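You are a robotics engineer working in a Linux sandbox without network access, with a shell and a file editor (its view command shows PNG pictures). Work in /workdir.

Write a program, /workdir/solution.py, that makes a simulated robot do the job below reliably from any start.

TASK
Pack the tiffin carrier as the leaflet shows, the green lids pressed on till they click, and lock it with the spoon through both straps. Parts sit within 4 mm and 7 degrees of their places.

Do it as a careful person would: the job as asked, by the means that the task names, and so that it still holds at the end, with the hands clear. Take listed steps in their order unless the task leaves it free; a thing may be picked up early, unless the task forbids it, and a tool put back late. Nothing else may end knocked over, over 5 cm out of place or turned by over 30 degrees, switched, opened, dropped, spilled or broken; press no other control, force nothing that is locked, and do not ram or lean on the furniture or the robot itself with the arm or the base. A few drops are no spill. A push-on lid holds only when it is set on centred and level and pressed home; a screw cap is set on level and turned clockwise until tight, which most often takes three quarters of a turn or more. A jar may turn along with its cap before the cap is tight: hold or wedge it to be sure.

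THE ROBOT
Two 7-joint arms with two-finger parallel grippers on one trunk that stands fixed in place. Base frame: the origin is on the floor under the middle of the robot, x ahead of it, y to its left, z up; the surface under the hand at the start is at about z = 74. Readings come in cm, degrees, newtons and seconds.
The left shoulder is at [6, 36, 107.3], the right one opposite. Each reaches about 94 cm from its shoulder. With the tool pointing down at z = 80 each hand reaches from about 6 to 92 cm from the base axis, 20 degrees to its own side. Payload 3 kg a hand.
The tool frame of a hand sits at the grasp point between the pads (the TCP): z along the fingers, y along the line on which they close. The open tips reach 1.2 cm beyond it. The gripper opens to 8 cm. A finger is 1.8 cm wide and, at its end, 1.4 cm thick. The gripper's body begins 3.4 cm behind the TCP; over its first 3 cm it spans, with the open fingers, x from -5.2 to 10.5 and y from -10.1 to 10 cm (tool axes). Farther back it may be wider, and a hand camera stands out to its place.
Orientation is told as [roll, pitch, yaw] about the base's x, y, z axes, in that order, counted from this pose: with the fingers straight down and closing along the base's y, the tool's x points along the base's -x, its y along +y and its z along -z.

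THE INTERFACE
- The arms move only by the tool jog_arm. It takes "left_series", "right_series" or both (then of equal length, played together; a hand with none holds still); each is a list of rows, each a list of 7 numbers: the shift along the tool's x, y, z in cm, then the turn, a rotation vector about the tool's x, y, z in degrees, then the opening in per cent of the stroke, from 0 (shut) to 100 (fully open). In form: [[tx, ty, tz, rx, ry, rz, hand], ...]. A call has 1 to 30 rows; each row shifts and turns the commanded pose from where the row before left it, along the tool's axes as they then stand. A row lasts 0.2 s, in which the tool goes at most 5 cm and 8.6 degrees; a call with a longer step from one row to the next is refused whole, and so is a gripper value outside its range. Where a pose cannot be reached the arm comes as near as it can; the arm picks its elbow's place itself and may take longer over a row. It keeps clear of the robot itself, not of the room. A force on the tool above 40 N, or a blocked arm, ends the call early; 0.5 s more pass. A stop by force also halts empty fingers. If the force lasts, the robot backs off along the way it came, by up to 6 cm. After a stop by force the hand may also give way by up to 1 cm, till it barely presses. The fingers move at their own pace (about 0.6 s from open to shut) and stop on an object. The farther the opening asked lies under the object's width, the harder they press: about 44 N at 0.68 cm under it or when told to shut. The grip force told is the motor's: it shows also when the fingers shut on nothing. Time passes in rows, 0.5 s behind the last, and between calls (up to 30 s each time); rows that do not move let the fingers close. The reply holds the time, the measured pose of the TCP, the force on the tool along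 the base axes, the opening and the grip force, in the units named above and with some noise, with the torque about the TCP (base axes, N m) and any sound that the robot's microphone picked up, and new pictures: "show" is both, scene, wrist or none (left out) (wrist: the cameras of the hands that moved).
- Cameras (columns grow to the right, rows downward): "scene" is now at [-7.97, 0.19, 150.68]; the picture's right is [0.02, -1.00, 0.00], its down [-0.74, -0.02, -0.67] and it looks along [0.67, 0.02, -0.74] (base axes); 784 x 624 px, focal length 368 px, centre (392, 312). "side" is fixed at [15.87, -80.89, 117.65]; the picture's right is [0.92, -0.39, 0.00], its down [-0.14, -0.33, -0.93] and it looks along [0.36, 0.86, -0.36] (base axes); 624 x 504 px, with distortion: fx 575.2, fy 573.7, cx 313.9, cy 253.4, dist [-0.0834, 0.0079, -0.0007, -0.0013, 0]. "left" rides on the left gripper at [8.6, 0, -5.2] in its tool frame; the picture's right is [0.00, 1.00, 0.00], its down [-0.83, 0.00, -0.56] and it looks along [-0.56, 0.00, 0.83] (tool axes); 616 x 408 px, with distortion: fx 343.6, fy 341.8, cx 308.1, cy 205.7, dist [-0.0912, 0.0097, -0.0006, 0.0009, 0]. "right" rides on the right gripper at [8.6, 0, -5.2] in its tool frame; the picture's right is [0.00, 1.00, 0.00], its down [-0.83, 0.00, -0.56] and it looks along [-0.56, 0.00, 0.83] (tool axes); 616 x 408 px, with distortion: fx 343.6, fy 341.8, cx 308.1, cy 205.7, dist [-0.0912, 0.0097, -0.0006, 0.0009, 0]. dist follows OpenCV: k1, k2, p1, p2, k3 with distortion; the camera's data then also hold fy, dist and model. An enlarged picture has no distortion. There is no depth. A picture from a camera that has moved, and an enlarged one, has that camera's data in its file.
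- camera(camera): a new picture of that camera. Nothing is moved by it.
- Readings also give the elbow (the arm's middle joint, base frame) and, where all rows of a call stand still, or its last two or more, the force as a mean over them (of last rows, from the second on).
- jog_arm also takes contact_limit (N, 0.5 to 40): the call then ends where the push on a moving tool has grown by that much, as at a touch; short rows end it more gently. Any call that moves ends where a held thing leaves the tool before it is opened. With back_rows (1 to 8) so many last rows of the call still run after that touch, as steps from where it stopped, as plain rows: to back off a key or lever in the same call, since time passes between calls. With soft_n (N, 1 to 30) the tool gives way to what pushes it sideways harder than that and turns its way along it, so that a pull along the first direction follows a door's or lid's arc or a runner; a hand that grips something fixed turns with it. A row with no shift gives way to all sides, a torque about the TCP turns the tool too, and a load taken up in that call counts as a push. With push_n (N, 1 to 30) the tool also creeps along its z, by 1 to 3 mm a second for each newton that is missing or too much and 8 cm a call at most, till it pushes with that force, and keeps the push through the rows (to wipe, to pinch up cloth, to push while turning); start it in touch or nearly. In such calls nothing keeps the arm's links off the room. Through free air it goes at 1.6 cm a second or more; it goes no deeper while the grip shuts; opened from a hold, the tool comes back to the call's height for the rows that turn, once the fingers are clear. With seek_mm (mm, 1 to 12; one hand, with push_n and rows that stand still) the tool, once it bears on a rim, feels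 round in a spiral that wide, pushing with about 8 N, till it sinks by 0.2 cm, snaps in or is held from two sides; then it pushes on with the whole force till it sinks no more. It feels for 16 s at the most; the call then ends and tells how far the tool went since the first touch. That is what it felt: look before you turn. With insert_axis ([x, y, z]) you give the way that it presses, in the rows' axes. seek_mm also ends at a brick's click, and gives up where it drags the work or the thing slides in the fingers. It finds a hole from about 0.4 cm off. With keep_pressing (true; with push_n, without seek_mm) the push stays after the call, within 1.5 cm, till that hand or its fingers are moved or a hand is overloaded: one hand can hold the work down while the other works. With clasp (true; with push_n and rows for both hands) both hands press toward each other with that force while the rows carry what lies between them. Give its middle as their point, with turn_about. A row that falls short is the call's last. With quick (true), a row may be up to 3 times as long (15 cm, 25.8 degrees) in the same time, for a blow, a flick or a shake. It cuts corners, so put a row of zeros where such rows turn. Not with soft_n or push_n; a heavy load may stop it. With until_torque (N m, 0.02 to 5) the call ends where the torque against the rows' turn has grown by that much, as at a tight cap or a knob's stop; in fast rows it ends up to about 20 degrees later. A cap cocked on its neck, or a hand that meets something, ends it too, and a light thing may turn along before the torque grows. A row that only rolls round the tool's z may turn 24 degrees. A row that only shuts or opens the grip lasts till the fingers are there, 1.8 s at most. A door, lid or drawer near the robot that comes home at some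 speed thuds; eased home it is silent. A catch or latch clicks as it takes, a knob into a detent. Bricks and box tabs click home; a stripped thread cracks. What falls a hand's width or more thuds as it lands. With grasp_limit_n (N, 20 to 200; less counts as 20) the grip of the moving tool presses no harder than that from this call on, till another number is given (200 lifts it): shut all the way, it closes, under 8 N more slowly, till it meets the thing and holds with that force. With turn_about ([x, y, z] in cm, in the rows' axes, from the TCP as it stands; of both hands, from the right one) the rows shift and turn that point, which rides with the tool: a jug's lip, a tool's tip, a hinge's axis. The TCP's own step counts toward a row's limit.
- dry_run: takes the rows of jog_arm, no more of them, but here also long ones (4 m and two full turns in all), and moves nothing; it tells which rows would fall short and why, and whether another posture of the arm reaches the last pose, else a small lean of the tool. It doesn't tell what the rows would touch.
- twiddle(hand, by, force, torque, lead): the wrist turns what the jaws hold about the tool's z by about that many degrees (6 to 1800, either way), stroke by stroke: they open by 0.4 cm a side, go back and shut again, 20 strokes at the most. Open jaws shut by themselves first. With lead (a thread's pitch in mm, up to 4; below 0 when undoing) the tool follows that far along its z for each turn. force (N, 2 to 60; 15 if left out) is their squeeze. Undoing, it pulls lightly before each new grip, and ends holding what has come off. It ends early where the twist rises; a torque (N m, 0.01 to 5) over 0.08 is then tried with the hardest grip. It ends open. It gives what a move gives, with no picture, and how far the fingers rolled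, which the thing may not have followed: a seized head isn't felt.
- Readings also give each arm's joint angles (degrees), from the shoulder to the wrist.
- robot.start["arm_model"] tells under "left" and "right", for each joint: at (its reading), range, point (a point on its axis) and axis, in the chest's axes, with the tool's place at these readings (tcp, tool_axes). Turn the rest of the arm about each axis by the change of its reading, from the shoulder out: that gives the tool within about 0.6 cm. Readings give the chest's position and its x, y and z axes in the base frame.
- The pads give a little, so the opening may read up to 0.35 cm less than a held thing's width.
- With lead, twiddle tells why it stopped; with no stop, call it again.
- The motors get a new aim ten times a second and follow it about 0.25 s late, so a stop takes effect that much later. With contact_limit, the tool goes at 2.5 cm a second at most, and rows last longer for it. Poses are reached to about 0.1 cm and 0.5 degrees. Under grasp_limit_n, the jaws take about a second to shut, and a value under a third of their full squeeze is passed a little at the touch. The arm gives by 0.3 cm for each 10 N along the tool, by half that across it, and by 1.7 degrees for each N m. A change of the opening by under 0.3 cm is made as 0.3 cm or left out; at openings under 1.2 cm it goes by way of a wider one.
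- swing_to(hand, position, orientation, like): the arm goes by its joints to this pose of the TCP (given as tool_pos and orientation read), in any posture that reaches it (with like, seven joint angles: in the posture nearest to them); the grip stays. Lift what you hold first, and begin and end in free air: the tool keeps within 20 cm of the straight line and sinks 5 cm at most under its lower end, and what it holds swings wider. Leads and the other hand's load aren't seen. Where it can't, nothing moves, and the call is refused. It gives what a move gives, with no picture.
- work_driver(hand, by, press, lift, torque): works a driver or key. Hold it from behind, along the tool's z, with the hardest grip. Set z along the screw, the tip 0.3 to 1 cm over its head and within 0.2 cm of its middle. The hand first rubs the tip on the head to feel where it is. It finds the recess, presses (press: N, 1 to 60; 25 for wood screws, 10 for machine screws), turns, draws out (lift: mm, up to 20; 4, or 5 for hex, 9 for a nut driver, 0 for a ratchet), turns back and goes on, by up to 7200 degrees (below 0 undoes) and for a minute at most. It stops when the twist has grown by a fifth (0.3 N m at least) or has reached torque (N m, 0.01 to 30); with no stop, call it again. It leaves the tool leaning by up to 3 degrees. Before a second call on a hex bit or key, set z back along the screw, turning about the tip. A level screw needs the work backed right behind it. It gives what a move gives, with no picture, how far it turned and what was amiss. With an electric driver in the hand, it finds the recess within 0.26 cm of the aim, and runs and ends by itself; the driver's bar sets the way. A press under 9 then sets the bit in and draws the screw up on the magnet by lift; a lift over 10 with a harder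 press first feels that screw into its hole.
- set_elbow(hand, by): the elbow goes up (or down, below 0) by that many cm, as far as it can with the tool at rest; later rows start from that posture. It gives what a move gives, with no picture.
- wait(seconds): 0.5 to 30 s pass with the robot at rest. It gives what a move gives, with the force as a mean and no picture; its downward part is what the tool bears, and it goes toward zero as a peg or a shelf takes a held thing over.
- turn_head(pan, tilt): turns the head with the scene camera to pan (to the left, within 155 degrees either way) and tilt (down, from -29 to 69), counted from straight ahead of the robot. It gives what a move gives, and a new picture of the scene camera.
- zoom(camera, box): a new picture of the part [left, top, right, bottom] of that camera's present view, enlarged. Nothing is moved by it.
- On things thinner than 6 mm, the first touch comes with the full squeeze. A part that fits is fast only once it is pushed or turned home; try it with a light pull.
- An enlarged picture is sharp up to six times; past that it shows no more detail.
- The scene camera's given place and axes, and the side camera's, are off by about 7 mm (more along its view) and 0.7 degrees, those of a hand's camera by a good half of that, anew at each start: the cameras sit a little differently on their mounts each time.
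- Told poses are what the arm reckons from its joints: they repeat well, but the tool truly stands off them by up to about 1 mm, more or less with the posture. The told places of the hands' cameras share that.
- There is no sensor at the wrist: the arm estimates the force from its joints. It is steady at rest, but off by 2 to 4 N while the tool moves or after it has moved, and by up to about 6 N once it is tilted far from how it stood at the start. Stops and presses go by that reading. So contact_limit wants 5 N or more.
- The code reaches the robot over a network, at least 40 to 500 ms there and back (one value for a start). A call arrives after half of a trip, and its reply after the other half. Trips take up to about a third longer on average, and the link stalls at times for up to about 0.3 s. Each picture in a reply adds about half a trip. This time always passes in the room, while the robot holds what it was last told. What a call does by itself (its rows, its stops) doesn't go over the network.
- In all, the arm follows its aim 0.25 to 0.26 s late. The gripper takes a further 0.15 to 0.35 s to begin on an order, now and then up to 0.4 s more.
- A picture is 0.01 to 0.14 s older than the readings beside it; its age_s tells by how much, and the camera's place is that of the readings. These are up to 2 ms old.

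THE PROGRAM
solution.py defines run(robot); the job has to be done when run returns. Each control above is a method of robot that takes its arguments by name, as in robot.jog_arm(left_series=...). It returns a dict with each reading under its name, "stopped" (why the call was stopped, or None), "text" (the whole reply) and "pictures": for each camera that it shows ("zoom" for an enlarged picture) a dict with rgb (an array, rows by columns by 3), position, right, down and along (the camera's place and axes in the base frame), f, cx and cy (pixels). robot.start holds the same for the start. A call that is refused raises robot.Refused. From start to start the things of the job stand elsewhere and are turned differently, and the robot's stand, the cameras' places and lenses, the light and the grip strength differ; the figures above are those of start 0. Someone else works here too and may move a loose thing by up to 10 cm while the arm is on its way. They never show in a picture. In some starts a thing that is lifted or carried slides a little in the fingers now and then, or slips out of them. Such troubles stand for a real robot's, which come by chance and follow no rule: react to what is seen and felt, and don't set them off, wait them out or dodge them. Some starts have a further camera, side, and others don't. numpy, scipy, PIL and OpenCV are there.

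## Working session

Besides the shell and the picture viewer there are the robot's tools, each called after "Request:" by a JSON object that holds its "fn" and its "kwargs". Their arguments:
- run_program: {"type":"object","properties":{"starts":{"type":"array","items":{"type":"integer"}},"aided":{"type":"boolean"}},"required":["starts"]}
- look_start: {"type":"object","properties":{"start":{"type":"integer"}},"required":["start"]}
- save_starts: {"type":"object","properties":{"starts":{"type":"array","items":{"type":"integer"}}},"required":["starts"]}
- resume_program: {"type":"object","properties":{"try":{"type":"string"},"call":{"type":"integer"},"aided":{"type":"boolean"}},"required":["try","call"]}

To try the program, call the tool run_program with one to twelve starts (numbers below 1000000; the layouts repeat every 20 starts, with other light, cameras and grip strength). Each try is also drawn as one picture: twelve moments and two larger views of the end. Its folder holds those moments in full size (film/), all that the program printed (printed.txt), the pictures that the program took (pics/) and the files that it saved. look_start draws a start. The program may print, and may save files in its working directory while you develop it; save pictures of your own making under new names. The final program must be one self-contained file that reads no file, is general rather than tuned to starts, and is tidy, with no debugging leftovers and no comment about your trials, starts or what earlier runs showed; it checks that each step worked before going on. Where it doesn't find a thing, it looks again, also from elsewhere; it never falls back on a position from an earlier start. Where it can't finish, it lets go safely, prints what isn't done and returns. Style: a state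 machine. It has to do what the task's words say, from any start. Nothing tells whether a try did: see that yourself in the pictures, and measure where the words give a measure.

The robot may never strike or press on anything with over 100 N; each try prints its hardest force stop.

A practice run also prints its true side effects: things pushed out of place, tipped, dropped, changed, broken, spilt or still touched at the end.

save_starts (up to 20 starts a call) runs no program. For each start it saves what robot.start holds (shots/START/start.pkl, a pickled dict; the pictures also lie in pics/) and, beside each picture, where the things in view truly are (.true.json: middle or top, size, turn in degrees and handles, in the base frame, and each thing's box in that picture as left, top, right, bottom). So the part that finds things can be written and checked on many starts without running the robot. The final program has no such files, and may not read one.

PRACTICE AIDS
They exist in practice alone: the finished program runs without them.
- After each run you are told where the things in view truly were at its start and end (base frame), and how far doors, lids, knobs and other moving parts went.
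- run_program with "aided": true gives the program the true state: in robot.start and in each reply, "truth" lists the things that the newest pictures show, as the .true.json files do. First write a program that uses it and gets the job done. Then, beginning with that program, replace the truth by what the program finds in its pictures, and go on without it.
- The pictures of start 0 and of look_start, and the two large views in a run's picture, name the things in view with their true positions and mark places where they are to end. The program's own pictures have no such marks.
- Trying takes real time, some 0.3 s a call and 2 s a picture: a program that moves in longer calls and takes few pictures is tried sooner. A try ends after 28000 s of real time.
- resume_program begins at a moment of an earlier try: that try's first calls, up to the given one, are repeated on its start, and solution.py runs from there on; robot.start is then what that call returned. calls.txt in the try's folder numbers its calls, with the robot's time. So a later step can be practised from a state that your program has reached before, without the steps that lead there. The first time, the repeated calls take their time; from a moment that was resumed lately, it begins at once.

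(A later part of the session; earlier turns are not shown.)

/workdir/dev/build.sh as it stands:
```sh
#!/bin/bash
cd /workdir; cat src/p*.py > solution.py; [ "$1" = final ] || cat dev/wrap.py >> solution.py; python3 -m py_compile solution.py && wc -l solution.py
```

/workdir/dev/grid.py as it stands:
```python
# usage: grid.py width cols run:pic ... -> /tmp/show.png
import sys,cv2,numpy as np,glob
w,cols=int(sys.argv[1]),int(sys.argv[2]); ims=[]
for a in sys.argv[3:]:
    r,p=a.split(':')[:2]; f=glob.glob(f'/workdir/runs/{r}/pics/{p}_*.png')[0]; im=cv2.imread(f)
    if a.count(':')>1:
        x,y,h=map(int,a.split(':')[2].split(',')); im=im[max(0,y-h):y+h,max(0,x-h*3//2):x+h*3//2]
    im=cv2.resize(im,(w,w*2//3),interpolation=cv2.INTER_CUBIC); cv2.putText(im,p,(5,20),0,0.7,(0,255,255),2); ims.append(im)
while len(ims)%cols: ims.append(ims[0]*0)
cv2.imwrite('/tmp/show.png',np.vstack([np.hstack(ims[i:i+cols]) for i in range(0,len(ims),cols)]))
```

```bash
cd /workdir && cp -r src dev/src_047 && dev/build.sh && cat dev/f.sh dev/inject.py dev/ed.py
```

```text
2250 solution.py
f () 
{ 
    awk -v a=$2 -v b=$3 '/^#/{n=substr($1,2)+0} n>=a&&n<=b' runs/$1/log.txt | sed 's/ cpu=[0-9]*//; s/stopped in row \([0-9]*\) ([a-z ]*): the force on the tool changed.*\[\] /TOUCH row \1 /' | cut -c1-${4:-150}
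}

# ======== injected troubles ========
_seed=lambda self:int(abs(self.link.robot.start['left_tool_pos'][0])*100+abs(self.link.robot.start['right_tool_pos'][1])*10000)
_thread=Job.thread
def _th(self):
    k=self.visits[self.thread]; rng=np.random.default_rng(_seed(self)+k)
    if k==1:
        pitch=rng.uniform(2.7,3.3)
        L('   INJECT pitch %.1f'%pitch); print('inject %.1f'%pitch,end='; ')
        p=shift(15.8,0,0.6); self.in_hand=self.in_hand@p@turn(y=pitch)@inverse(p)
        self.arm.settle(self.hand_for(entry('spoon',self.plan.place)))
    return _thread(self)
Job.thread=_th
_carry=Job.carry
def _ca(self):
    rng=np.random.default_rng(_seed(self)); which=rng.choice(13,3,replace=False); n=13-len(self.todo)
    if n in which and self.visits[self.carry]==1:
        rng=np.random.default_rng(_seed(self)+n); arm=self.arm
        arm.move(raised(arm.pose,rng.uniform(TABLE+10,CRUISE))); d=self.world.carrier.pose[:3,3]-self.held.pose[:3,3]; d[2]=0
        way=max(min(np.linalg.norm(d)-16,12)*rng.uniform(0,1),0.3)
        if arm.pose[2,3]<TABLE+20: way=0.3
        arm.move(shift(*unit(d)*way)@arm.pose); print('drop',self.step.name,'z%.0f'%arm.pose[2,3],end='; '); L('   INJECT drop')
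        self.link.call('jog_arm',**{arm.side+'_series':[[0,0,0,0,0,0,float(100*min(8,arm.width+2.5)/8)]]*5})
        self.link.call('jog_arm',**{arm.side+'_series':[[0,0,0,0,0,0,0.0]]*5}); arm.load=0; raise Slipped
    return _carry(self)
Job.carry=_ca
def sub(f,a,b,n=1):
    s=open(f).read(); assert s.count(a)>=1,(f,a); open(f,'w').write(s.replace(a,b) if n==0 else s.replace(a,b,n))
def between(f,a,b,new):
    s=open(f).read(); i=s.index(a); j=s.index(b,i) if b else len(s); open(f,'w').write(s[:i]+new+s[j:])
P0,P1,P2,P3,P4,P5,P6=['/workdir/src/'+n+'.py' for n in 'p0_base p1_shapes p2_vision p3_arm p4_world p5_plan p6_job'.split()]
W='/workdir/dev/wrap.py'
```

Request:
{"fn": "run_program", "kwargs": {"starts": [167,168,169,170,171,172,173,174,175,176,177,178]}}

```text
start 167: the program ran to its end; ended at 1100 s after 623 calls; force stops 0; side effects: none; picture: runs/048_start167/film.png
truly, at the start (base frame, cm): tiffin carrier frame middle [64.3, -4.4, 83.3], turned -7.0 degrees; rice tin middle [51.5, 17.2, 77.0], turned -94.0 degrees; small inner plate middle [67.5, -39.0, 75.2], turned -94.0 degrees; empty tiffin tin middle [52.5, 33.6, 77.0], turned -94.0 degrees; empty tiffin tin middle [66.6, 14.1, 77.0], turned -67.0 degrees; tiffin lid middle [68.1, 32.6, 75.6], turned -94.0 degrees; tiffin handle middle [70.5, -23.5, 77.3], turned -94.0 degrees; long locking spoon middle [47.5, -28.8, 75.7], turned -94.0 degrees; chutney pot middle [55.3, -18.2, 75.7], turned -94.0 degrees; small white idli middle [81.5, -38.2, 75.1], turned 1.0 degrees; chutney pot middle [55.9, -30.5, 75.7], turned 25.0 degrees; small white idli middle [55.1, -40.7, 75.5], turned -94.0 degrees; green pot lid middle [63.1, -18.8, 74.9], turned -94.0 degrees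; green pot lid middle [62.5, -26.3, 74.9], turned -94.0 degrees; lunch tray middle [59.0, -29.5, 74.9], turned -94.0 degrees; tin tray middle [59.8, 24.9, 74.7], turned -94.0 degrees
truly, at the end (base frame, cm): tiffin carrier frame middle [64.3, -4.4, 83.3], turned -8.0 degrees; rice tin middle [64.4, -4.4, 77.0], turned 172.0 degrees; small inner plate middle [64.4, -4.4, 78.0], turned -164.0 degrees; empty tiffin tin middle [64.3, -4.5, 81.6], turned -8.0 degrees; empty tiffin tin middle [64.3, -4.5, 86.2], turned -8.0 degrees; tiffin lid middle [64.3, -4.5, 89.4], turned -72.0 degrees; tiffin handle middle [64.5, -4.3, 93.7], turned 172.0 degrees; long locking spoon middle [62.3, -4.0, 91.1], turned 172.0 degrees; chutney pot middle [66.8, -4.9, 80.9], turned 150.0 degrees; small white idli middle [66.7, -5.0, 85.3], turned -7.0 degrees; chutney pot middle [61.8, -4.1, 80.9], turned -38.0 degrees; small white idli middle [61.8, -4.2, 85.3], turned 168.0 degrees; green pot lid middle [61.8, -4.1, 82.2], turned 154.0 degrees; green pot lid middle [66.8, -4.9, 82.2], turned -162.0 degrees
set_aside green lid #300; search empty tin #373; The carrier is packed and locked.
t=1100 cpu=121 calls=623

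start 168: the program ran to its end; ended at 1291 s after 590 calls; force stops 0; side effects: none; picture: runs/048_start168/film.png
truly, at the start (base frame, cm): tiffin carrier frame middle [62.3, -6.0, 83.3], turned 21.0 degrees; rice tin middle [52.2, 14.0, 77.0], turned -92.0 degrees; small inner plate middle [69.0, -44.5, 75.2], turned -90.0 degrees; empty tiffin tin middle [52.9, 30.4, 77.0], turned -92.0 degrees; empty tiffin tin middle [67.7, 13.3, 77.0], turned -92.0 degrees; tiffin lid middle [68.9, 28.1, 75.6], turned 6.0 degrees; tiffin handle middle [70.8, -28.9, 77.3], turned -90.0 degrees; long locking spoon middle [48.3, -35.8, 75.7], turned -90.0 degrees; chutney pot middle [55.3, -24.7, 75.7], turned -90.0 degrees; small white idli middle [56.8, -39.7, 75.5], turned -90.0 degrees; chutney pot middle [80.7, -40.8, 75.3], turned 10.0 degrees; small white idli middle [56.8, -47.2, 75.5], turned -90.0 degrees; green pot lid middle [63.1, -24.7, 74.9], turned -90.0 degrees; green pot lid middle [63.1, -32.2, 74.9], turned -90.0 degrees; tin tray middle [60.3, 21.8, 74.7], turned -92.0 degrees; lunch tray middle [59.8, -35.7, 74.9], turned -90.0 degrees
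truly, at the end (base frame, cm): tiffin carrier frame middle [62.3, -6.0, 83.3], turned 21.0 degrees; rice tin middle [62.3, -6.0, 77.0], turned -159.0 degrees; small inner plate middle [62.3, -5.9, 78.0], turned -130.0 degrees; empty tiffin tin middle [62.1, -6.0, 86.2], turned 22.0 degrees; empty tiffin tin middle [62.2, -6.0, 81.6], turned -159.0 degrees; tiffin lid middle [62.2, -6.0, 89.4], turned -168.0 degrees; tiffin handle middle [62.3, -5.9, 93.7], turned -159.0 degrees; long locking spoon middle [60.2, -6.9, 91.1], turned -159.0 degrees; chutney pot middle [64.5, -5.1, 80.9], turned 6.0 degrees; small white idli middle [59.8, -6.9, 85.3], turned -129.0 degrees; chutney pot middle [59.8, -6.8, 80.9], turned -162.0 degrees; small white idli middle [64.5, -5.2, 85.3], turned 21.0 degrees; green pot lid middle [59.9, -6.8, 82.3], turned -175.0 degrees; green pot lid middle [64.5, -5.1, 82.2], turned -41.0 degrees
set_aside chutney pot #166; The carrier is packed and locked.
t=1290 cpu=118 calls=590

start 169: the program ran to its end; ended at 1187 s after 675 calls; force stops 0; side effects: none; picture: runs/048_start169/film.png
truly, at the start (base frame, cm): tiffin carrier frame middle [63.1, -1.7, 83.3], turned 2.0 degrees; rice tin middle [46.4, 16.6, 77.0], turned -85.0 degrees; small inner plate middle [64.0, -39.5, 75.2], turned -90.0 degrees; empty tiffin tin middle [44.9, 33.0, 77.0], turned -85.0 degrees; empty tiffin tin middle [61.9, 18.0, 77.0], turned -85.0 degrees; tiffin lid middle [62.8, 33.6, 75.6], turned 22.0 degrees; tiffin handle middle [65.8, -23.9, 77.3], turned -90.0 degrees; long locking spoon middle [43.3, -30.8, 75.7], turned -90.0 degrees; chutney pot middle [50.3, -19.7, 75.7], turned -90.0 degrees; small white idli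 middle [76.0, -33.1, 75.1], turned -121.0 degrees; chutney pot middle [50.3, -27.2, 75.7], turned -90.0 degrees; small white idli middle [51.8, -42.2, 75.5], turned -90.0 degrees; green pot lid middle [58.1, -19.7, 74.9], turned -90.0 degrees; green pot lid middle [58.1, -27.2, 74.9], turned -90.0 degrees; lunch tray middle [54.8, -30.7, 74.9], turned -90.0 degrees; tin tray middle [53.4, 25.5, 74.7], turned -85.0 degrees
truly, at the end (base frame, cm): tiffin carrier frame middle [63.1, -1.7, 83.3], turned 2.0 degrees; rice tin middle [63.2, -1.7, 77.0], turned 1.0 degrees; small inner plate middle [63.1, -1.7, 78.0], turned 31.0 degrees; empty tiffin tin middle [63.1, -1.7, 86.2], turned 2.0 degrees; empty tiffin tin middle [63.1, -1.7, 81.6], turned 2.0 degrees; tiffin lid middle [63.1, -1.7, 89.4], turned 58.0 degrees; tiffin handle middle [63.2, -1.8, 93.7], turned -178.0 degrees; long locking spoon middle [61.0, -1.8, 91.6], turned -178.0 degrees; chutney pot middle [60.4, -1.8, 80.9], turned -10.0 degrees; small white idli middle [65.4, -1.6, 85.3], turned 105.0 degrees; chutney pot middle [65.6, -1.7, 80.9], turned 125.0 degrees; small white idli middle [60.4, -1.7, 85.3], turned -178.0 degrees; green pot lid middle [65.7, -1.7, 82.3], turned -14.0 degrees; green pot lid middle [60.4, -1.8, 82.2], turned 106.0 degrees; yellow t-shirt middle [60.4, 71.7, 76.8], its own corners (two of the hem, then the upper outer ends) [[58.1, 66.6, 74.1], [52.6, 76.8, 74.2], [52.2, 76.1, 74.2], [65.1, 69.3, 74.1]], the middle of its top edge [66.2, 76.5, 74.5], 19% lying open
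The idli slipped out of the hand.
search idli #400; The tiffin lid slipped out of the hand.
search tiffin lid #520; The spoon slipped out of the hand.
search spoon #616; The carrier is packed and locked.
t=1187 cpu=133 calls=675

start 170: the program ran to its end; ended at 1280 s after 639 calls; force stops 0; side effects: none; picture: runs/048_start170/film.png
truly, at the start (base frame, cm): tiffin carrier frame middle [50.5, -4.5, 83.3], turned -108.0 degrees; rice tin middle [37.0, 14.1, 77.0], turned -90.0 degrees; small inner plate middle [54.0, -39.5, 75.2], turned -90.0 degrees; empty tiffin tin middle [37.0, 30.5, 77.0], turned -90.0 degrees; empty tiffin tin middle [51.8, 17.2, 77.0], turned -94.0 degrees; tiffin lid middle [53.3, 32.9, 75.6], turned 110.0 degrees; tiffin handle middle [55.8, -23.9, 77.3], turned -90.0 degrees; long locking spoon middle [33.3, -30.8, 75.7], turned -90.0 degrees; chutney pot middle [40.3, -19.7, 75.7], turned -90.0 degrees; small white idli middle [41.8, -34.7, 75.5], turned -90.0 degrees; chutney pot middle [40.5, -25.6, 75.7], turned -171.0 degrees; small white idli middle [41.8, -42.2, 75.5], turned -90.0 degrees; green pot lid middle [48.1, -19.7, 74.9], turned -90.0 degrees; green pot lid middle [48.1, -27.2, 74.9], turned -90.0 degrees; lunch tray middle [44.8, -30.7, 74.9], turned -90.0 degrees; tin tray middle [44.8, 22.3, 74.7], turned -90.0 degrees
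truly, at the end (base frame, cm): tiffin carrier frame middle [50.7, -4.7, 83.3], turned -106.0 degrees; rice tin middle [50.7, -4.7, 77.0], turned -106.0 degrees; small inner plate middle [50.8, -4.6, 78.0], turned -81.0 degrees; empty tiffin tin middle [50.6, -4.7, 86.2], turned -106.0 degrees; empty tiffin tin middle [50.7, -4.7, 81.6], turned -106.0 degrees; tiffin lid middle [50.6, -4.6, 89.4], turned -71.0 degrees; tiffin handle middle [50.7, -4.7, 93.7], turned -106.0 degrees; long locking spoon middle [50.2, -6.7, 91.1], turned -106.0 degrees; chutney pot middle [51.4, -2.3, 80.9], turned -121.0 degrees; small white idli middle [51.3, -2.2, 85.3], turned 44.0 degrees; chutney pot middle [50.0, -7.1, 80.9], turned -127.0 degrees; small white idli middle [49.9, -7.4, 85.3], turned 75.0 degrees; green pot lid middle [50.1, -7.1, 82.3], turned 25.0 degrees; green pot lid middle [51.4, -2.3, 82.2], turned -17.0 degrees; yellow t-shirt middle [50.4, 71.7, 76.8], its own corners (two of the hem, then the upper outer ends) [[48.1, 66.6, 74.1], [42.6, 76.8, 74.2], [42.2, 76.1, 74.2], [55.1, 69.3, 74.1]], the middle of its top edge [56.2, 76.5, 74.5], 19% lying open
The rice tin did not go home.
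set_aside rice tin #82; search green lid #290; The carrier is packed and locked.
t=1280 cpu=123 calls=639

start 171: the program ran to its end; ended at 1226 s after 690 calls; force stops 0; side effects: none; picture: runs/048_start171/film.png
truly, at the start (base frame, cm): tiffin carrier frame middle [62.7, -3.0, 83.3], turned -162.0 degrees; rice tin middle [47.0, 14.1, 77.0], turned -90.0 degrees; small inner plate middle [65.4, -39.3, 75.2], turned -150.0 degrees; empty tiffin tin middle [47.0, 30.5, 77.0], turned -90.0 degrees; empty tiffin tin middle [62.6, 14.1, 77.0], turned -90.0 degrees; tiffin lid middle [60.4, 32.9, 75.6], turned -2.0 degrees; tiffin handle middle [65.8, -23.9, 77.3], turned -90.0 degrees; long locking spoon middle [43.3, -30.8, 75.7], turned -90.0 degrees; chutney pot middle [50.3, -19.7, 75.7], turned -90.0 degrees; small white idli middle [50.3, -35.1, 75.5], turned 11.0 degrees; chutney pot middle [50.3, -27.2, 75.7], turned -90.0 degrees; small white idli middle [51.8, -42.2, 75.5], turned -90.0 degrees; green pot lid middle [58.1, -19.7, 74.9], turned -90.0 degrees; green pot lid middle [58.1, -27.2, 74.9], turned -90.0 degrees; lunch tray middle [54.8, -30.7, 74.9], turned -90.0 degrees; tin tray middle [54.8, 22.3, 74.7], turned -90.0 degrees
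truly, at the end (base frame, cm): tiffin carrier frame middle [62.8, -3.1, 83.3], turned -163.0 degrees; rice tin middle [62.8, -3.0, 77.0], turned 17.0 degrees; small inner plate middle [62.8, -3.2, 78.0], turned 48.0 degrees; empty tiffin tin middle [62.8, -3.0, 86.2], turned -163.0 degrees; empty tiffin tin middle [62.9, -3.1, 81.6], turned -163.0 degrees; tiffin lid middle [62.7, -3.0, 89.4], turned -109.0 degrees; tiffin handle middle [62.7, -3.1, 93.7], turned -163.0 degrees; long locking spoon middle [60.7, -3.7, 91.1], turned -162.0 degrees; chutney pot middle [60.4, -3.8, 80.9], turned 2.0 degrees; small white idli middle [60.5, -3.8, 85.3], turned -33.0 degrees; chutney pot middle [65.2, -2.5, 80.9], turned 139.0 degrees; small white idli middle [65.2, -2.3, 85.3], turned 16.0 degrees; green pot lid middle [60.4, -3.8, 82.3], turned -179.0 degrees; green pot lid middle [65.2, -2.5, 82.2], turned -60.0 degrees; yellow t-shirt middle [60.4, 71.7, 76.8], its own corners (two of the hem, then the upper outer ends) [[58.1, 66.6, 74.1], [52.6, 76.8, 74.2], [52.2, 76.1, 74.2], [65.1, 69.3, 74.1]], the middle of its top edge [66.2, 76.5, 74.5], 19% lying open
set_aside inner plate #105; set_aside green lid #330; set_aside green lid #357; search handle #592; The carrier is packed and locked.
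t=1226 cpu=135 calls=690

start 172: the program ran to its end; ended at 612 s after 338 calls; force stops 0; side effects: none; picture: runs/048_start172/film.png
truly, at the start (base frame, cm): tiffin carrier frame middle [54.8, -10.1, 83.3], turned 99.0 degrees; rice tin middle [44.3, 9.4, 77.0], turned -95.0 degrees; small inner plate middle [64.0, -44.5, 75.2], turned -90.0 degrees; empty tiffin tin middle [45.8, 25.8, 77.0], turned -95.0 degrees; empty tiffin tin middle [59.9, 8.1, 77.0], turned -95.0 degrees; tiffin lid middle [63.6, 26.3, 75.6], turned 141.0 degrees; tiffin handle middle [65.8, -28.9, 77.3], turned -90.0 degrees; long locking spoon middle [43.3, -35.8, 75.7], turned -90.0 degrees; chutney pot middle [50.3, -24.7, 75.7], turned -90.0 degrees; small white idli middle [51.8, -39.7, 75.5], turned -90.0 degrees; chutney pot middle [50.3, -32.2, 75.7], turned -90.0 degrees; small white idli middle [51.8, -47.2, 75.5], turned -90.0 degrees; green pot lid middle [58.1, -24.7, 74.9], turned -90.0 degrees; green pot lid middle [58.1, -32.2, 74.9], turned -90.0 degrees; lunch tray middle [54.8, -35.7, 74.9], turned -90.0 degrees; tin tray middle [52.8, 16.9, 74.7], turned -95.0 degrees
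truly, at the end (base frame, cm): tiffin carrier frame middle [54.8, -10.1, 83.3], turned 98.0 degrees; rice tin middle [54.8, -10.1, 77.0], turned -82.0 degrees; small inner plate middle [64.2, -44.5, 75.2], turned -87.0 degrees; empty tiffin tin middle [45.8, 25.8, 77.0], turned -95.0 degrees; empty tiffin tin middle [59.9, 8.1, 77.0], turned -95.0 degrees; tiffin lid middle [63.6, 26.3, 75.6], turned 141.0 degrees; tiffin handle middle [65.8, -28.9, 77.3], turned -90.0 degrees; long locking spoon middle [43.3, -35.8, 75.7], turned -90.0 degrees; chutney pot middle [50.3, -24.7, 75.7], turned -90.0 degrees; small white idli middle [51.8, -39.7, 75.5], turned -90.0 degrees; chutney pot middle [50.3, -32.2, 75.7], turned -90.0 degrees; small white idli middle [51.8, -47.2, 75.5], turned -90.0 degrees; green pot lid middle [58.1, -24.7, 74.9], turned -90.0 degrees; green pot lid middle [58.1, -32.2, 74.9], turned -90.0 degrees; yellow t-shirt middle [60.4, 66.7, 76.8], its own corners (two of the hem, then the upper outer ends) [[58.1, 61.6, 74.1], [52.6, 71.8, 74.2], [52.2, 71.1, 74.2], [65.1, 64.3, 74.1]], the middle of its top edge [66.2, 71.5, 74.5], 19% lying open
search inner plate #86; set_aside inner plate #108; set_aside inner plate #130; search inner plate #142; give_up inner plate #336; Not done: inner plate, empty tin, chutney pot, chutney pot, green lid, green lid, empty tin, idli, idli, tiffin lid, handle, spoon
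t=612 cpu=91 calls=338

start 173: the program ran to its end; ended at 1152 s after 640 calls; force stops 0; side effects: none; picture: runs/048_start173/film.png
truly, at the start (base frame, cm): tiffin carrier frame middle [53.3, -12.0, 83.3], turned -96.0 degrees; rice tin middle [42.9, 4.5, 77.0], turned -90.0 degrees; small inner plate middle [59.0, -44.5, 75.2], turned -90.0 degrees; empty tiffin tin middle [43.0, 20.9, 77.0], turned -90.0 degrees; empty tiffin tin middle [58.5, 4.4, 77.0], turned -90.0 degrees; tiffin lid middle [58.6, 20.8, 75.6], turned -90.0 degrees; tiffin handle middle [60.8, -28.9, 77.3], turned -90.0 degrees; long locking spoon middle [38.3, -35.8, 75.7], turned -90.0 degrees; chutney pot middle [45.3, -24.7, 75.7], turned -90.0 degrees; small white idli middle [49.3, -39.9, 75.5], turned -50.0 degrees; chutney pot middle [72.2, -37.4, 75.3], turned -97.0 degrees; small white idli middle [46.8, -47.2, 75.5], turned -90.0 degrees; green pot lid middle [53.1, -24.7, 74.9], turned -90.0 degrees; green pot lid middle [55.0, -32.4, 74.9], turned 76.0 degrees; lunch tray middle [49.8, -35.7, 74.9], turned -90.0 degrees; tiffin leaflet middle [80.1, -6.2, 87.3], turned -92.0 degrees
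truly, at the end (base frame, cm): tiffin carrier frame middle [53.4, -12.0, 83.3], turned -98.0 degrees; rice tin middle [53.4, -11.9, 77.0], turned -98.0 degrees; small inner plate middle [53.3, -11.9, 78.0], turned -68.0 degrees; empty tiffin tin middle [53.3, -11.9, 86.2], turned -98.0 degrees; empty tiffin tin middle [53.4, -11.9, 81.6], turned -98.0 degrees; tiffin lid middle [53.4, -11.9, 89.4], turned 152.0 degrees; tiffin handle middle [53.5, -12.0, 93.7], turned -98.0 degrees; long locking spoon middle [53.0, -14.1, 91.1], turned -98.0 degrees; chutney pot middle [53.8, -9.4, 80.9], turned -83.0 degrees; small white idli middle [53.6, -9.5, 85.3], turned 166.0 degrees; chutney pot middle [52.9, -14.5, 80.9], turned 55.0 degrees; small white idli middle [53.0, -14.5, 85.3], turned 83.0 degrees; green pot lid middle [52.9, -14.5, 82.2], turned 43.0 degrees; green pot lid middle [53.8, -9.3, 82.3], turned 158.0 degrees; yellow t-shirt middle [55.4, 66.7, 76.8], its own corners (two of the hem, then the upper outer ends) [[53.1, 61.6, 74.1], [47.6, 71.8, 74.2], [47.2, 71.1, 74.2], [60.1, 64.3, 74.1]], the middle of its top edge [61.2, 71.5, 74.5], 19% lying open
set_aside rice tin #68; The handle slipped out of the hand.
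search handle #535; The handle slipped out of the hand.
search handle #557; The carrier is packed and locked.
t=1152 cpu=131 calls=640

start 174: the program ran to its end; ended at 1075 s after 625 calls; force stops 0; side effects: none; picture: runs/048_start174/film.png
truly, at the start (base frame, cm): tiffin carrier frame middle [68.2, -14.7, 83.3], turned 71.0 degrees; rice tin middle [52.5, 5.2, 77.0], turned -93.0 degrees; small inner plate middle [69.0, -49.5, 75.2], turned -90.0 degrees; empty tiffin tin middle [53.2, 21.6, 77.0], turned -93.0 degrees; empty tiffin tin middle [66.2, 2.2, 77.0], turned 85.0 degrees; tiffin lid middle [71.1, 20.4, 75.6], turned 135.0 degrees; tiffin handle middle [70.8, -33.9, 77.3], turned -90.0 degrees; long locking spoon middle [48.3, -40.8, 75.7], turned -90.0 degrees; chutney pot middle [55.3, -29.7, 75.7], turned -90.0 degrees; small white idli middle [80.9, -48.6, 75.1], turned -67.0 degrees; chutney pot middle [56.7, -40.3, 75.7], turned 115.0 degrees; small white idli middle [56.8, -52.2, 75.5], turned -90.0 degrees; green pot lid middle [63.1, -29.7, 74.9], turned -90.0 degrees; green pot lid middle [63.1, -37.2, 74.9], turned -90.0 degrees; lunch tray middle [59.8, -40.7, 74.9], turned -90.0 degrees; tin tray middle [60.7, 13.1, 74.7], turned -93.0 degrees
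truly, at the end (base frame, cm): tiffin carrier frame middle [68.4, -14.9, 83.3], turned 75.0 degrees; rice tin middle [68.5, -14.9, 77.0], turned -105.0 degrees; small inner plate middle [68.5, -14.9, 78.0], turned -79.0 degrees; empty tiffin tin middle [68.5, -14.9, 86.2], turned -105.0 degrees; empty tiffin tin middle [68.5, -14.9, 81.6], turned 74.0 degrees; tiffin lid middle [68.5, -15.0, 89.4], turned -59.0 degrees; tiffin handle middle [68.4, -15.0, 93.7], turned -105.0 degrees; long locking spoon middle [67.9, -16.9, 91.1], turned -105.0 degrees; chutney pot middle [69.1, -12.4, 80.9], turned -92.0 degrees; small white idli middle [69.2, -12.4, 85.3], turned 24.0 degrees; chutney pot middle [67.7, -17.4, 80.9], turned 176.0 degrees; small white idli middle [67.8, -17.3, 85.3], turned -107.0 degrees; green pot lid middle [67.7, -17.4, 82.2], turned 28.0 degrees; green pot lid middle [69.2, -12.4, 82.3], turned -74.0 degrees
set_aside idli #443; The carrier is packed and locked.
t=1075 cpu=125 calls=625

start 175: the program ran to its end; ended at 1064 s after 565 calls; force stops 0; side effects: none; picture: runs/048_start175/film.png
truly, at the start (base frame, cm): tiffin carrier frame middle [57.4, -3.3, 83.3], turned -62.0 degrees; rice tin middle [45.1, 19.6, 77.0], turned -98.0 degrees; small inner plate middle [64.0, -39.5, 75.2], turned -90.0 degrees; empty tiffin tin middle [47.4, 35.8, 77.0], turned -98.0 degrees; empty tiffin tin middle [60.5, 17.4, 77.0], turned -98.0 degrees; tiffin lid middle [62.8, 33.6, 75.6], turned -98.0 degrees; tiffin handle middle [65.8, -23.9, 77.3], turned -90.0 degrees; long locking spoon middle [43.3, -30.8, 75.7], turned -90.0 degrees; chutney pot middle [50.3, -19.7, 75.7], turned -90.0 degrees; small white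 idli middle [73.5, -36.2, 75.1], turned 5.0 degrees; chutney pot middle [50.3, -27.2, 75.7], turned -90.0 degrees; small white idli middle [51.8, -42.2, 75.5], turned -90.0 degrees; green pot lid middle [58.1, -19.7, 74.9], turned -90.0 degrees; green pot lid middle [60.0, -29.5, 74.9], turned 85.0 degrees; lunch tray middle [54.8, -30.7, 74.9], turned -90.0 degrees; tin tray middle [53.9, 26.6, 74.7], turned -98.0 degrees
truly, at the end (base frame, cm): tiffin carrier frame middle [57.5, -3.2, 83.3], turned -64.0 degrees; rice tin middle [57.6, -3.2, 77.0], turned -64.0 degrees; small inner plate middle [57.6, -3.2, 78.0], turned -34.0 degrees; empty tiffin tin middle [57.5, -3.1, 86.2], turned -64.0 degrees; empty tiffin tin middle [57.5, -3.1, 81.6], turned -64.0 degrees; tiffin lid middle [57.5, -3.1, 89.4], turned 168.0 degrees; tiffin handle middle [57.6, -3.2, 93.7], turned -64.0 degrees; long locking spoon middle [58.5, -5.0, 91.1], turned -64.0 degrees; chutney pot middle [58.6, -5.4, 80.9], turned -78.0 degrees; small white idli middle [56.4, -0.7, 85.3], turned -59.0 degrees; chutney pot middle [56.4, -1.0, 80.9], turned -77.0 degrees; small white idli middle [58.7, -5.3, 85.3], turned -64.0 degrees; green pot lid middle [58.6, -5.4, 82.2], turned -80.0 degrees; green pot lid middle [56.4, -1.0, 82.2], turned -161.0 degrees; yellow t-shirt middle [60.4, 71.7, 76.8], its own corners (two of the hem, then the upper outer ends) [[58.1, 66.6, 74.1], [52.6, 76.8, 74.2], [52.2, 76.1, 74.2], [65.1, 69.3, 74.1]], the middle of its top edge [66.2, 76.5, 74.5], 19% lying open
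The carrier is packed and locked.
t=1064 cpu=107 calls=565

start 176: the program ran to its end; ended at 1156 s after 646 calls; force stops 0; side effects: none; picture: runs/048_start176/film.png
truly, at the start (base frame, cm): tiffin carrier frame middle [45.3, -1.3, 83.3], turned -86.0 degrees; rice tin middle [35.2, 19.5, 77.0], turned -98.0 degrees; small inner plate middle [54.0, -34.5, 75.2], turned -90.0 degrees; empty tiffin tin middle [37.6, 35.8, 77.0], turned -98.0 degrees; empty tiffin tin middle [53.0, 16.5, 77.0], turned 69.0 degrees; tiffin lid middle [53.1, 33.5, 75.6], turned -98.0 degrees; tiffin handle middle [55.8, -18.9, 77.3], turned -90.0 degrees; long locking spoon middle [33.3, -25.8, 75.7], turned -90.0 degrees; chutney pot middle [40.3, -14.7, 75.7], turned -90.0 degrees; small white idli middle [41.8, -29.7, 75.5], turned -90.0 degrees; chutney pot middle [63.7, -33.7, 75.3], turned -25.0 degrees; small white idli middle [41.8, -37.2, 75.5], turned -90.0 degrees; green pot lid middle [48.1, -14.7, 74.9], turned -90.0 degrees; green pot lid middle [48.1, -22.2, 74.9], turned -90.0 degrees; tiffin leaflet middle [74.2, -3.3, 87.3], turned -89.0 degrees; tin tray middle [44.1, 26.5, 74.7], turned -98.0 degrees
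truly, at the end (base frame, cm): tiffin carrier frame middle [45.4, -1.3, 83.3], turned -86.0 degrees; rice tin middle [45.4, -1.3, 77.0], turned -86.0 degrees; small inner plate middle [45.2, -1.2, 78.0], turned 111.0 degrees; empty tiffin tin middle [45.3, -1.3, 86.2], turned 94.0 degrees; empty tiffin tin middle [45.4, -1.2, 81.6], turned 94.0 degrees; tiffin lid middle [45.4, -1.4, 89.4], turned -155.0 degrees; tiffin handle middle [45.3, -1.3, 93.7], turned -86.0 degrees; long locking spoon middle [45.4, -3.5, 91.1], turned -86.0 degrees; chutney pot middle [45.5, -3.6, 80.9], turned 40.0 degrees; small white idli middle [45.1, 1.4, 85.3], turned 69.0 degrees; chutney pot middle [45.0, 1.4, 80.9], turned 81.0 degrees; small white idli middle [45.4, -3.8, 85.3], turned -87.0 degrees; green pot lid middle [45.0, 1.4, 82.2], turned -130.0 degrees; green pot lid middle [45.5, -3.6, 82.2], turned -177.0 degrees; yellow t-shirt middle [50.4, 76.7, 76.8], its own corners (two of the hem, then the upper outer ends) [[48.1, 71.6, 74.1], [42.6, 81.8, 74.2], [42.2, 81.1, 74.2], [55.1, 74.3, 74.1]], the middle of its top edge [56.2, 81.5, 74.5], 19% lying open
The chutney pot slipped out of the hand.
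search chutney pot #206; set_aside idli #417; The tiffin lid slipped out of the hand.
search tiffin lid #525; The carrier is packed and locked.
t=1156 cpu=115 calls=646

start 177: the program ran to its end; ended at 1190 s after 654 calls; force stops 0; side effects: none; picture: runs/048_start177/film.png
truly, at the start (base frame, cm): tiffin carrier frame middle [52.6, -11.7, 83.3], turned 4.0 degrees; rice tin middle [40.7, 5.1, 77.0], turned -89.0 degrees; small inner plate middle [57.5, -44.3, 75.2], turned -114.0 degrees; empty tiffin tin middle [40.5, 21.5, 77.0], turned -89.0 degrees; empty tiffin tin middle [56.3, 5.3, 77.0], turned -89.0 degrees; tiffin lid middle [56.1, 21.7, 75.6], turned -89.0 degrees; tiffin handle middle [60.8, -28.9, 77.3], turned -90.0 degrees; long locking spoon middle [38.3, -35.8, 75.7], turned -90.0 degrees; chutney pot middle [45.3, -24.7, 75.7], turned -90.0 degrees; small white idli middle [46.8, -39.7, 75.5], turned -90.0 degrees; chutney pot middle [45.3, -32.2, 75.7], turned -90.0 degrees; small white idli middle [46.8, -47.2, 75.5], turned -90.0 degrees; green pot lid middle [53.1, -24.7, 74.9], turned -90.0 degrees; green pot lid middle [72.2, -39.4, 74.5], turned -143.0 degrees; lunch tray middle [49.8, -35.7, 74.9], turned -90.0 degrees; tin tray middle [48.4, 13.4, 74.7], turned -89.0 degrees
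truly, at the end (base frame, cm): tiffin carrier frame middle [52.7, -11.6, 83.3], turned 8.0 degrees; rice tin middle [52.7, -11.6, 77.0], turned 8.0 degrees; small inner plate middle [52.7, -11.5, 78.0], turned 2.0 degrees; empty tiffin tin middle [52.8, -11.5, 86.2], turned 9.0 degrees; empty tiffin tin middle [52.8, -11.6, 81.6], turned -172.0 degrees; tiffin lid middle [52.7, -11.6, 89.4], turned 90.0 degrees; tiffin handle middle [52.8, -11.5, 93.7], turned -172.0 degrees; long locking spoon middle [50.5, -11.8, 91.1], turned -172.0 degrees; chutney pot middle [50.4, -11.9, 80.9], turned 173.0 degrees; small white idli middle [55.3, -11.1, 85.3], turned 38.0 degrees; chutney pot middle [55.3, -11.4, 80.9], turned 129.0 degrees; small white idli middle [50.3, -11.9, 85.3], turned 9.0 degrees; green pot lid middle [55.3, -11.4, 82.3], turned 149.0 degrees; green pot lid middle [50.4, -11.9, 82.3], turned -46.0 degrees; yellow t-shirt middle [55.4, 66.7, 76.8], its own corners (two of the hem, then the upper outer ends) [[53.1, 61.6, 74.1], [47.6, 71.8, 74.2], [47.2, 71.1, 74.2], [60.1, 64.3, 74.1]], the middle of its top edge [61.2, 71.5, 74.5], 19% lying open
search rice tin #44; The rice tin slipped out of the hand.
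search rice tin #66; The rice tin slipped out of the hand.
The empty tin slipped out of the hand.
search empty tin #397; The carrier is packed and locked.
t=1190 cpu=131 calls=654

start 178: the program ran to its end; ended at 1217 s after 640 calls; force stops 0; side effects: none; picture: runs/048_start178/film.png
truly, at the start (base frame, cm): tiffin carrier frame middle [67.6, -8.5, 83.3], turned 8.0 degrees; rice tin middle [51.8, 8.9, 77.0], turned -90.0 degrees; small inner plate middle [69.0, -44.5, 75.2], turned -90.0 degrees; empty tiffin tin middle [51.9, 25.3, 77.0], turned -90.0 degrees; empty tiffin tin middle [67.4, 8.7, 77.0], turned -90.0 degrees; tiffin lid middle [65.2, 25.3, 75.6], turned 94.0 degrees; tiffin handle middle [70.8, -28.9, 77.3], turned -90.0 degrees; long locking spoon middle [48.3, -35.8, 75.7], turned -90.0 degrees; chutney pot middle [55.3, -24.7, 75.7], turned -90.0 degrees; small white idli middle [56.8, -39.7, 75.5], turned -90.0 degrees; chutney pot middle [55.3, -32.2, 75.7], turned -90.0 degrees; small white idli middle [56.8, -47.2, 75.5], turned -90.0 degrees; green pot lid middle [63.1, -24.7, 74.9], turned -90.0 degrees; green pot lid middle [63.1, -32.2, 74.9], turned -90.0 degrees; lunch tray middle [59.8, -35.7, 74.9], turned -90.0 degrees; tin tray middle [59.6, 17.0, 74.7], turned -90.0 degrees
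truly, at the end (base frame, cm): tiffin carrier frame middle [68.4, -8.3, 83.3], turned 6.0 degrees; rice tin middle [68.5, -8.3, 77.0], turned -173.0 degrees; small inner plate middle [68.2, -8.3, 78.0], turned 107.0 degrees; empty tiffin tin middle [68.4, -8.3, 86.2], turned 7.0 degrees; empty tiffin tin middle [68.5, -8.2, 81.6], turned -173.0 degrees; tiffin lid middle [68.4, -8.2, 89.4], turned -34.0 degrees; tiffin handle middle [68.4, -8.2, 93.7], turned -174.0 degrees; long locking spoon middle [66.4, -8.4, 91.1], turned -174.0 degrees; chutney pot middle [70.9, -8.0, 80.9], turned -12.0 degrees; small white idli middle [65.9, -8.6, 85.3], turned -144.0 degrees; chutney pot middle [66.0, -8.4, 80.9], turned -53.0 degrees; small white idli middle [70.9, -8.0, 85.3], turned 6.0 degrees; green pot lid middle [66.0, -8.4, 82.3], turned 173.0 degrees; green pot lid middle [70.9, -8.0, 82.2], turned -51.0 degrees
set_aside rice tin #60; search inner plate #115; The spoon did not go home.
The carrier is packed and locked.
t=1217 cpu=141 calls=639
```

```bash
cd /workdir && source dev/f.sh; f 048_start172 66 175 190
```

```text
#67 t=128 LOWER rice tin
   feel -0.02 miss 0.06 F [-0.7, 2.1, -2.1]
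   feel 0.16 miss 0.16 F [-1.4, 2.5, 1.3]
#71 t=141 RELEASE rice tin
   grip 1.6 1.57 0.1 F [-0.6, 2.0, 0.8]
#74 t=148 INSPECT rice tin
   loc p21l carrier L0.61 q0.61 n416 d [-0.06,0.0,-0.01] -1.3  
   loc p22l carrier L0.56 q0.56 n370 d [0.04,0.04,-0.0] 0.1  
   free ['p21l', 'p22l'] rice tin L0.85 d [0.07,0.0,0.01] [0.0,0.2,0.6] 
#79 t=154 CHOOSE inner plate
   plan right cost 2.0  lean -2 [64.1,-44.2,74.4] yaw 90 place [0.08,0.0,3.2] -150
#80 t=159 APPROACH inner plate
   loc p23r inner plate L0.89 q0.89 n107 d [-0.14,0.03,0.01] 0.0  
   loc p23r green lid L0.66 q0.66 n49 d [0.06,-0.11,-0.0] 0.0  
   loc p23r idli L0.67 q0.67 n52 d [-0.01,0.16,0.0] -0.0  
   loc p23r idli L0.68 q0.68 n46 d [-0.1,0.33,0.0] 0.0  
   loc p24r inner plate L0.28 q0.28 n227 d [0.24,-0.18,-0.01] -0.0  NOT FOUND
#86 t=167 CHOOSE inner plate
#86 t=167 SEARCH inner plate
   fallen ['p25r', 'p26r'] inner plate [0.87,0.87,0.87] [64.0,-44.5,74.3] tilt 0 
#94 t=179 CHOOSE inner plate
   plan right cost 2.0  lean -2 [64.0,-44.5,74.3] yaw -75 place [0.08,0.0,3.2] -150
#94 t=179 APPROACH inner plate
   loc p27r inner plate L0.88 q0.88 n106 d [0.22,-0.31,0.12] 0.0  
   loc p27r idli L0.64 q0.64 n46 d [0.24,-0.73,0.0] 0.0  
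   loc p28r inner plate L0.33 q0.33 n231 d [-0.31,0.22,-0.01] -0.0  
#100 t=191 GRASP inner plate
   feel 0.08 miss 0.08 F [2.0, 0.6, 3.6]
   grip 0.0 1.65 27.2 F [1.9, 0.5, 3.6]
#104 t=199 LIFT inner plate
#105 t=202 CARRY inner plate
   free ['p29r'] inner plate L0.34 d [0.0,-0.19,-0.55] [0.7,1.1,-0.0] 
#108 t=210 SET_ASIDE inner plate
   feel 0.11 miss 0.13 F [0.2, -0.1, -0.1]
   grip 3.4 3.35 0.1 F [-0.5, 0.5, 0.2]
#115 t=232 CHOOSE inner plate
   plan right cost 2.0  lean -2 [63.9,-44.6,74.4] yaw -75 place [0.08,0.0,3.2] -150
#115 t=232 APPROACH inner plate
   loc p30r inner plate L0.88 q0.88 n107 d [0.28,0.13,0.01] 0.0  
   loc p30r idli L0.59 q0.62 n46 d [0.0,0.02,-0.0] 0.0  
   loc p31r inner plate L0.34 q0.34 n229 d [-0.24,0.2,-0.01] 0.0  
#120 t=238 GRASP inner plate
   feel 0.01 miss 0.06 F [-0.5, -0.4, 2.7]
   grip 0.0 1.67 27.1 F [-0.2, -0.6, 1.6]
#126 t=248 LIFT inner plate
#127 t=251 CARRY inner plate
   free ['p32r'] inner plate L0.35 d [0.0,-0.17,-0.42] [-0.1,1.2,-0.0] 
#130 t=259 SET_ASIDE inner plate
   feel 0.05 miss 0.06 F [2.1, -0.3, 1.1]
   grip 3.4 3.38 0.2 F [2.2, -0.2, 1.4]
#137 t=281 CHOOSE inner plate
   plan right cost 2.0  lean -2 [64.2,-44.6,74.4] yaw 90 place [0.08,0.0,3.2] -150
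#137 t=281 APPROACH inner plate
   loc p33r inner plate L0.87 q0.87 n107 d [-0.34,0.03,0.02] -0.0  
   loc p33r green lid L0.71 q0.71 n48 d [-0.01,-0.09,0.0] 0.0  
   loc p33r idli L0.60 q0.60 n51 d [0.03,-0.14,-0.0] -0.0  
   loc p33r idli L0.63 q0.63 n46 d [-0.22,0.61,0.0] 0.0  
   loc p34r inner plate L0.28 q0.28 n228 d [0.3,0.21,-0.01] 0.0  NOT FOUND
#142 t=291 CHOOSE inner plate
#142 t=291 SEARCH inner plate
   fallen ['p35r', 'p36r'] inner plate [0.87,0.87,0.87] False
   find p35r inner plate [0.88,0.88,0.27,0.25]
   find p38S inner plate [0.85,0.84,0.1,0.09]
   fallen ['p41r', 'p42r'] inner plate [0.74,0.74,0.74] False
   find p41r inner plate [0.8,0.64,0.25,0.25]
   fallen ['p43r', 'p44r'] inner plate [0.83,0.83,0.83] False
   find p43r inner plate [0.88,0.83,0.34,0.28]
   fallen ['p45r', 'p46r'] inner plate [0.69,0.68,0.67] False
   find p45r inner plate [0.85,0.33,0.3,0.23]
   fallen ['p47r', 'p48r'] inner plate [0.78,0.78,0.78] False
   find p47r inner plate [0.78,0.72,0.36,0.25]
   fallen ['p49l', 'p50l'] inner plate [0.69,0.58,0.58] False
   find p49l inner plate [0.2,0.17,0.14,0.13]
   fallen ['p51l', 'p52l'] inner plate [0.62,0.6,0.6] False
   find p51l inner plate [0.2,0.15,0.14,0.13]
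   fallen ['p53l', 'p54l'] inner plate [0.65,0.64,0.63] False
   find p53l inner plate [0.3,0.24,0.23,0.16]
   fallen ['p55l', 'p56l'] inner plate [0.59,0.59,0.53] False
   find p55l inner plate [0.58,0.21,0.16,0.11]
   fallen ['p57l', 'p58l'] inner plate [0.58,0.51,0.41] False
   find p57l inner plate [0.32,0.29,0.28,0.26]
   fallen ['p59l', 'p60l'] inner plate [0.48,0.44,0.39] False
   find p59l inner plate [0.37,0.35,0.22,0.21]
```

```bash
cd /workdir && source dev/f.sh; f 048_start169 595 680 190
```

```text
#595 t=1036 INSPECT handle
   loc p116r carrier L0.70 q0.70 n290 d [-0.01,-0.01,0.02] 0.4  
   loc p117r carrier L0.57 q0.57 n505 d [-0.05,-0.06,0.02] -0.6  
   free ['p116r', 'p117r'] handle L0.59 d [0.14,-0.01,-0.05] [0.0,-0.6,-0.8] 
#600 t=1042 CHOOSE spoon
   plan right cost 2.1  lean -18 [43.2,-38.3,75.3] yaw 90 place [-9.7,0.0,16.78] 0
#600 t=1042 APPROACH spoon
   loc p118r spoon L0.90 q0.90 n230 d [-0.02,0.01,0.0] 0.0  
   loc p119r spoon L0.92 q0.92 n418 d [-0.02,-0.0,-0.0] -0.0  
#606 t=1053 GRASP spoon
   feel 0.07 miss 0.09 F [1.8, -0.1, 0.5]
   grip 0.0 2.87 31.6 F [3.0, 1.0, 0.3]
#612 t=1063 LIFT spoon
#613 t=1065 CARRY spoon
     #614 jog_arm stopped in row 7 (right hand): the held thing left the tool; the commanded pose is now the [] F [1.0, 1.1, -1.2] [43.21, -38.36, 100.9]
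#614 t=1067 RECOVER spoon
   grip 4.2 4.2 0.1 F [0.9, 1.4, -0.9]
#616 t=1071 CHOOSE spoon
#616 t=1071 SEARCH spoon
   fallen ['p120r', 'p121r'] spoon [0.84,0.83,0.83] [42.6,-31.6,74.3] tilt 15 
#623 t=1080 CHOOSE spoon
   plan left cost 8.5  lean -9 [42.6,-31.6,74.3] yaw -89 place [-9.7,0.0,16.78] 0
#625 t=1088 APPROACH spoon
   loc p122l spoon L0.83 q0.83 n217 d [0.01,0.09,-0.0] 0.2  
   loc p123l spoon L0.76 q0.76 n432 d [0.08,0.02,-0.02] 0.1  
#631 t=1098 GRASP spoon
   feel -0.04 miss 0.06 F [-1.9, 2.8, 2.3]
   grip 0.0 2.85 31.9 F [-1.9, 2.9, 2.4]
#637 t=1108 LIFT spoon
#638 t=1110 CARRY spoon
   loc p124l carrier L0.61 q0.61 n495 d [0.23,-0.04,0.04] -0.1  
#641 t=1116 ALIGN spoon
#643 t=1121 AIM_SPOON spoon
   lookout [2.0,-8.0,26.0]
   lookout [-9.0,-32.0,12.0]
   loc p125R carrier L0.72 q0.72 n858 d [-0.06,0.06,-0.02] 0.0  
   free ['p125R', 'p126R'] spoon L0.81 d [-0.26,0.06,0.29] [0.6,2.1,-0.1]  tip [-8.62,0.05,-0.4]
#648 t=1129 AIM_SPOON spoon
   lookout [2.0,-8.0,26.0]
   lookout [-0.0,-33.0,12.0]
   loc p127R carrier L0.74 q0.74 n860 d [0.04,0.05,-0.01] -0.1  
   free ['p127R', 'p128R'] spoon L0.75 d [-0.01,-0.02,0.04] [0.4,0.3,0.0]  tip [-8.41,-0.15,-0.09]
#658 t=1154 THREAD spoon
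   feel -0.02 miss 0.05 F [-2.3, 1.1, -1.0]
   feel -0.03 miss 0.06 F [-2.5, 0.6, 0.4]
   feel 0.01 miss 0.06 F [-3.1, 2.0, 3.2]
#665 t=1167 RELEASE spoon
   grip 4.2 4.14 0.0 F [-3.0, 2.4, 0.7]
#669 t=1176 INSPECT spoon
   loc p131l carrier L0.48 q0.48 n628 d [0.2,0.05,0.03] -0.4  
   loc p132l carrier L0.51 q0.51 n649 d [0.01,-0.05,-0.0] 0.2  
   free ['p131l', 'p132l'] spoon L0.74 d [0.08,-0.06,-0.35] [1.0,-1.4,0.3]  tip [7.66,0.03,0.08]
#674 t=1183 CHOOSE 
#674 t=1183 FINISH 
```

View /workdir/runs/048_start169/film.png

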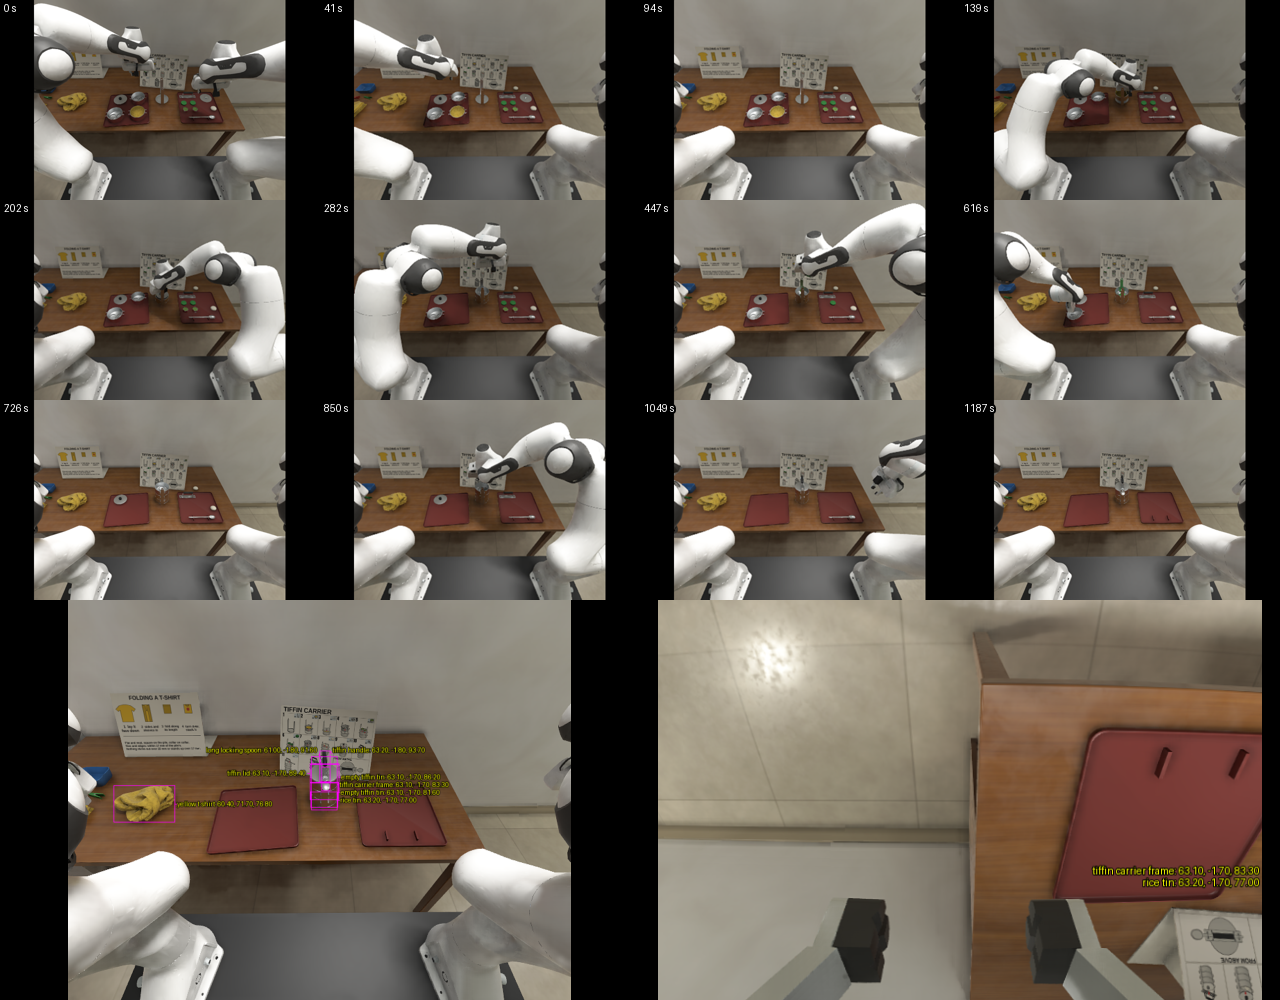

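```bash
cd /workdir && cat dev/pp.py; python3 dev/pp.py 600 3 048_start169:121 048_start169:123 048_start169:128 048_start169:130 048_start169:131 048_start169:132 && cp /tmp/show.png /tmp/a.png; python3 dev/pp.py 600 3 048_start172:23 048_start172:24 048_start172:28 048_start172:29 048_start172:31 048_start172:32
```

```text
# usage: pp.py width cols run:pNN ... (program picture numbers as in log.txt) -> /tmp/show.png
import sys,glob,os,subprocess
args=[]
for a in sys.argv[3:]:
    r,p,*rest=a.split(':')
    fs=[f for f in sorted(glob.glob(f'/workdir/runs/{r}/pics/*.png'),key=lambda f:int(os.path.basename(f).split('_')[0])) if not os.path.basename(f).startswith('000_')]
    args.append(':'.join([r,os.path.basename(fs[int(p)-1]).split('_')[0],*rest]))
subprocess.run(['python3','/workdir/dev/grid.py',*sys.argv[1:3],*args],check=True)
```

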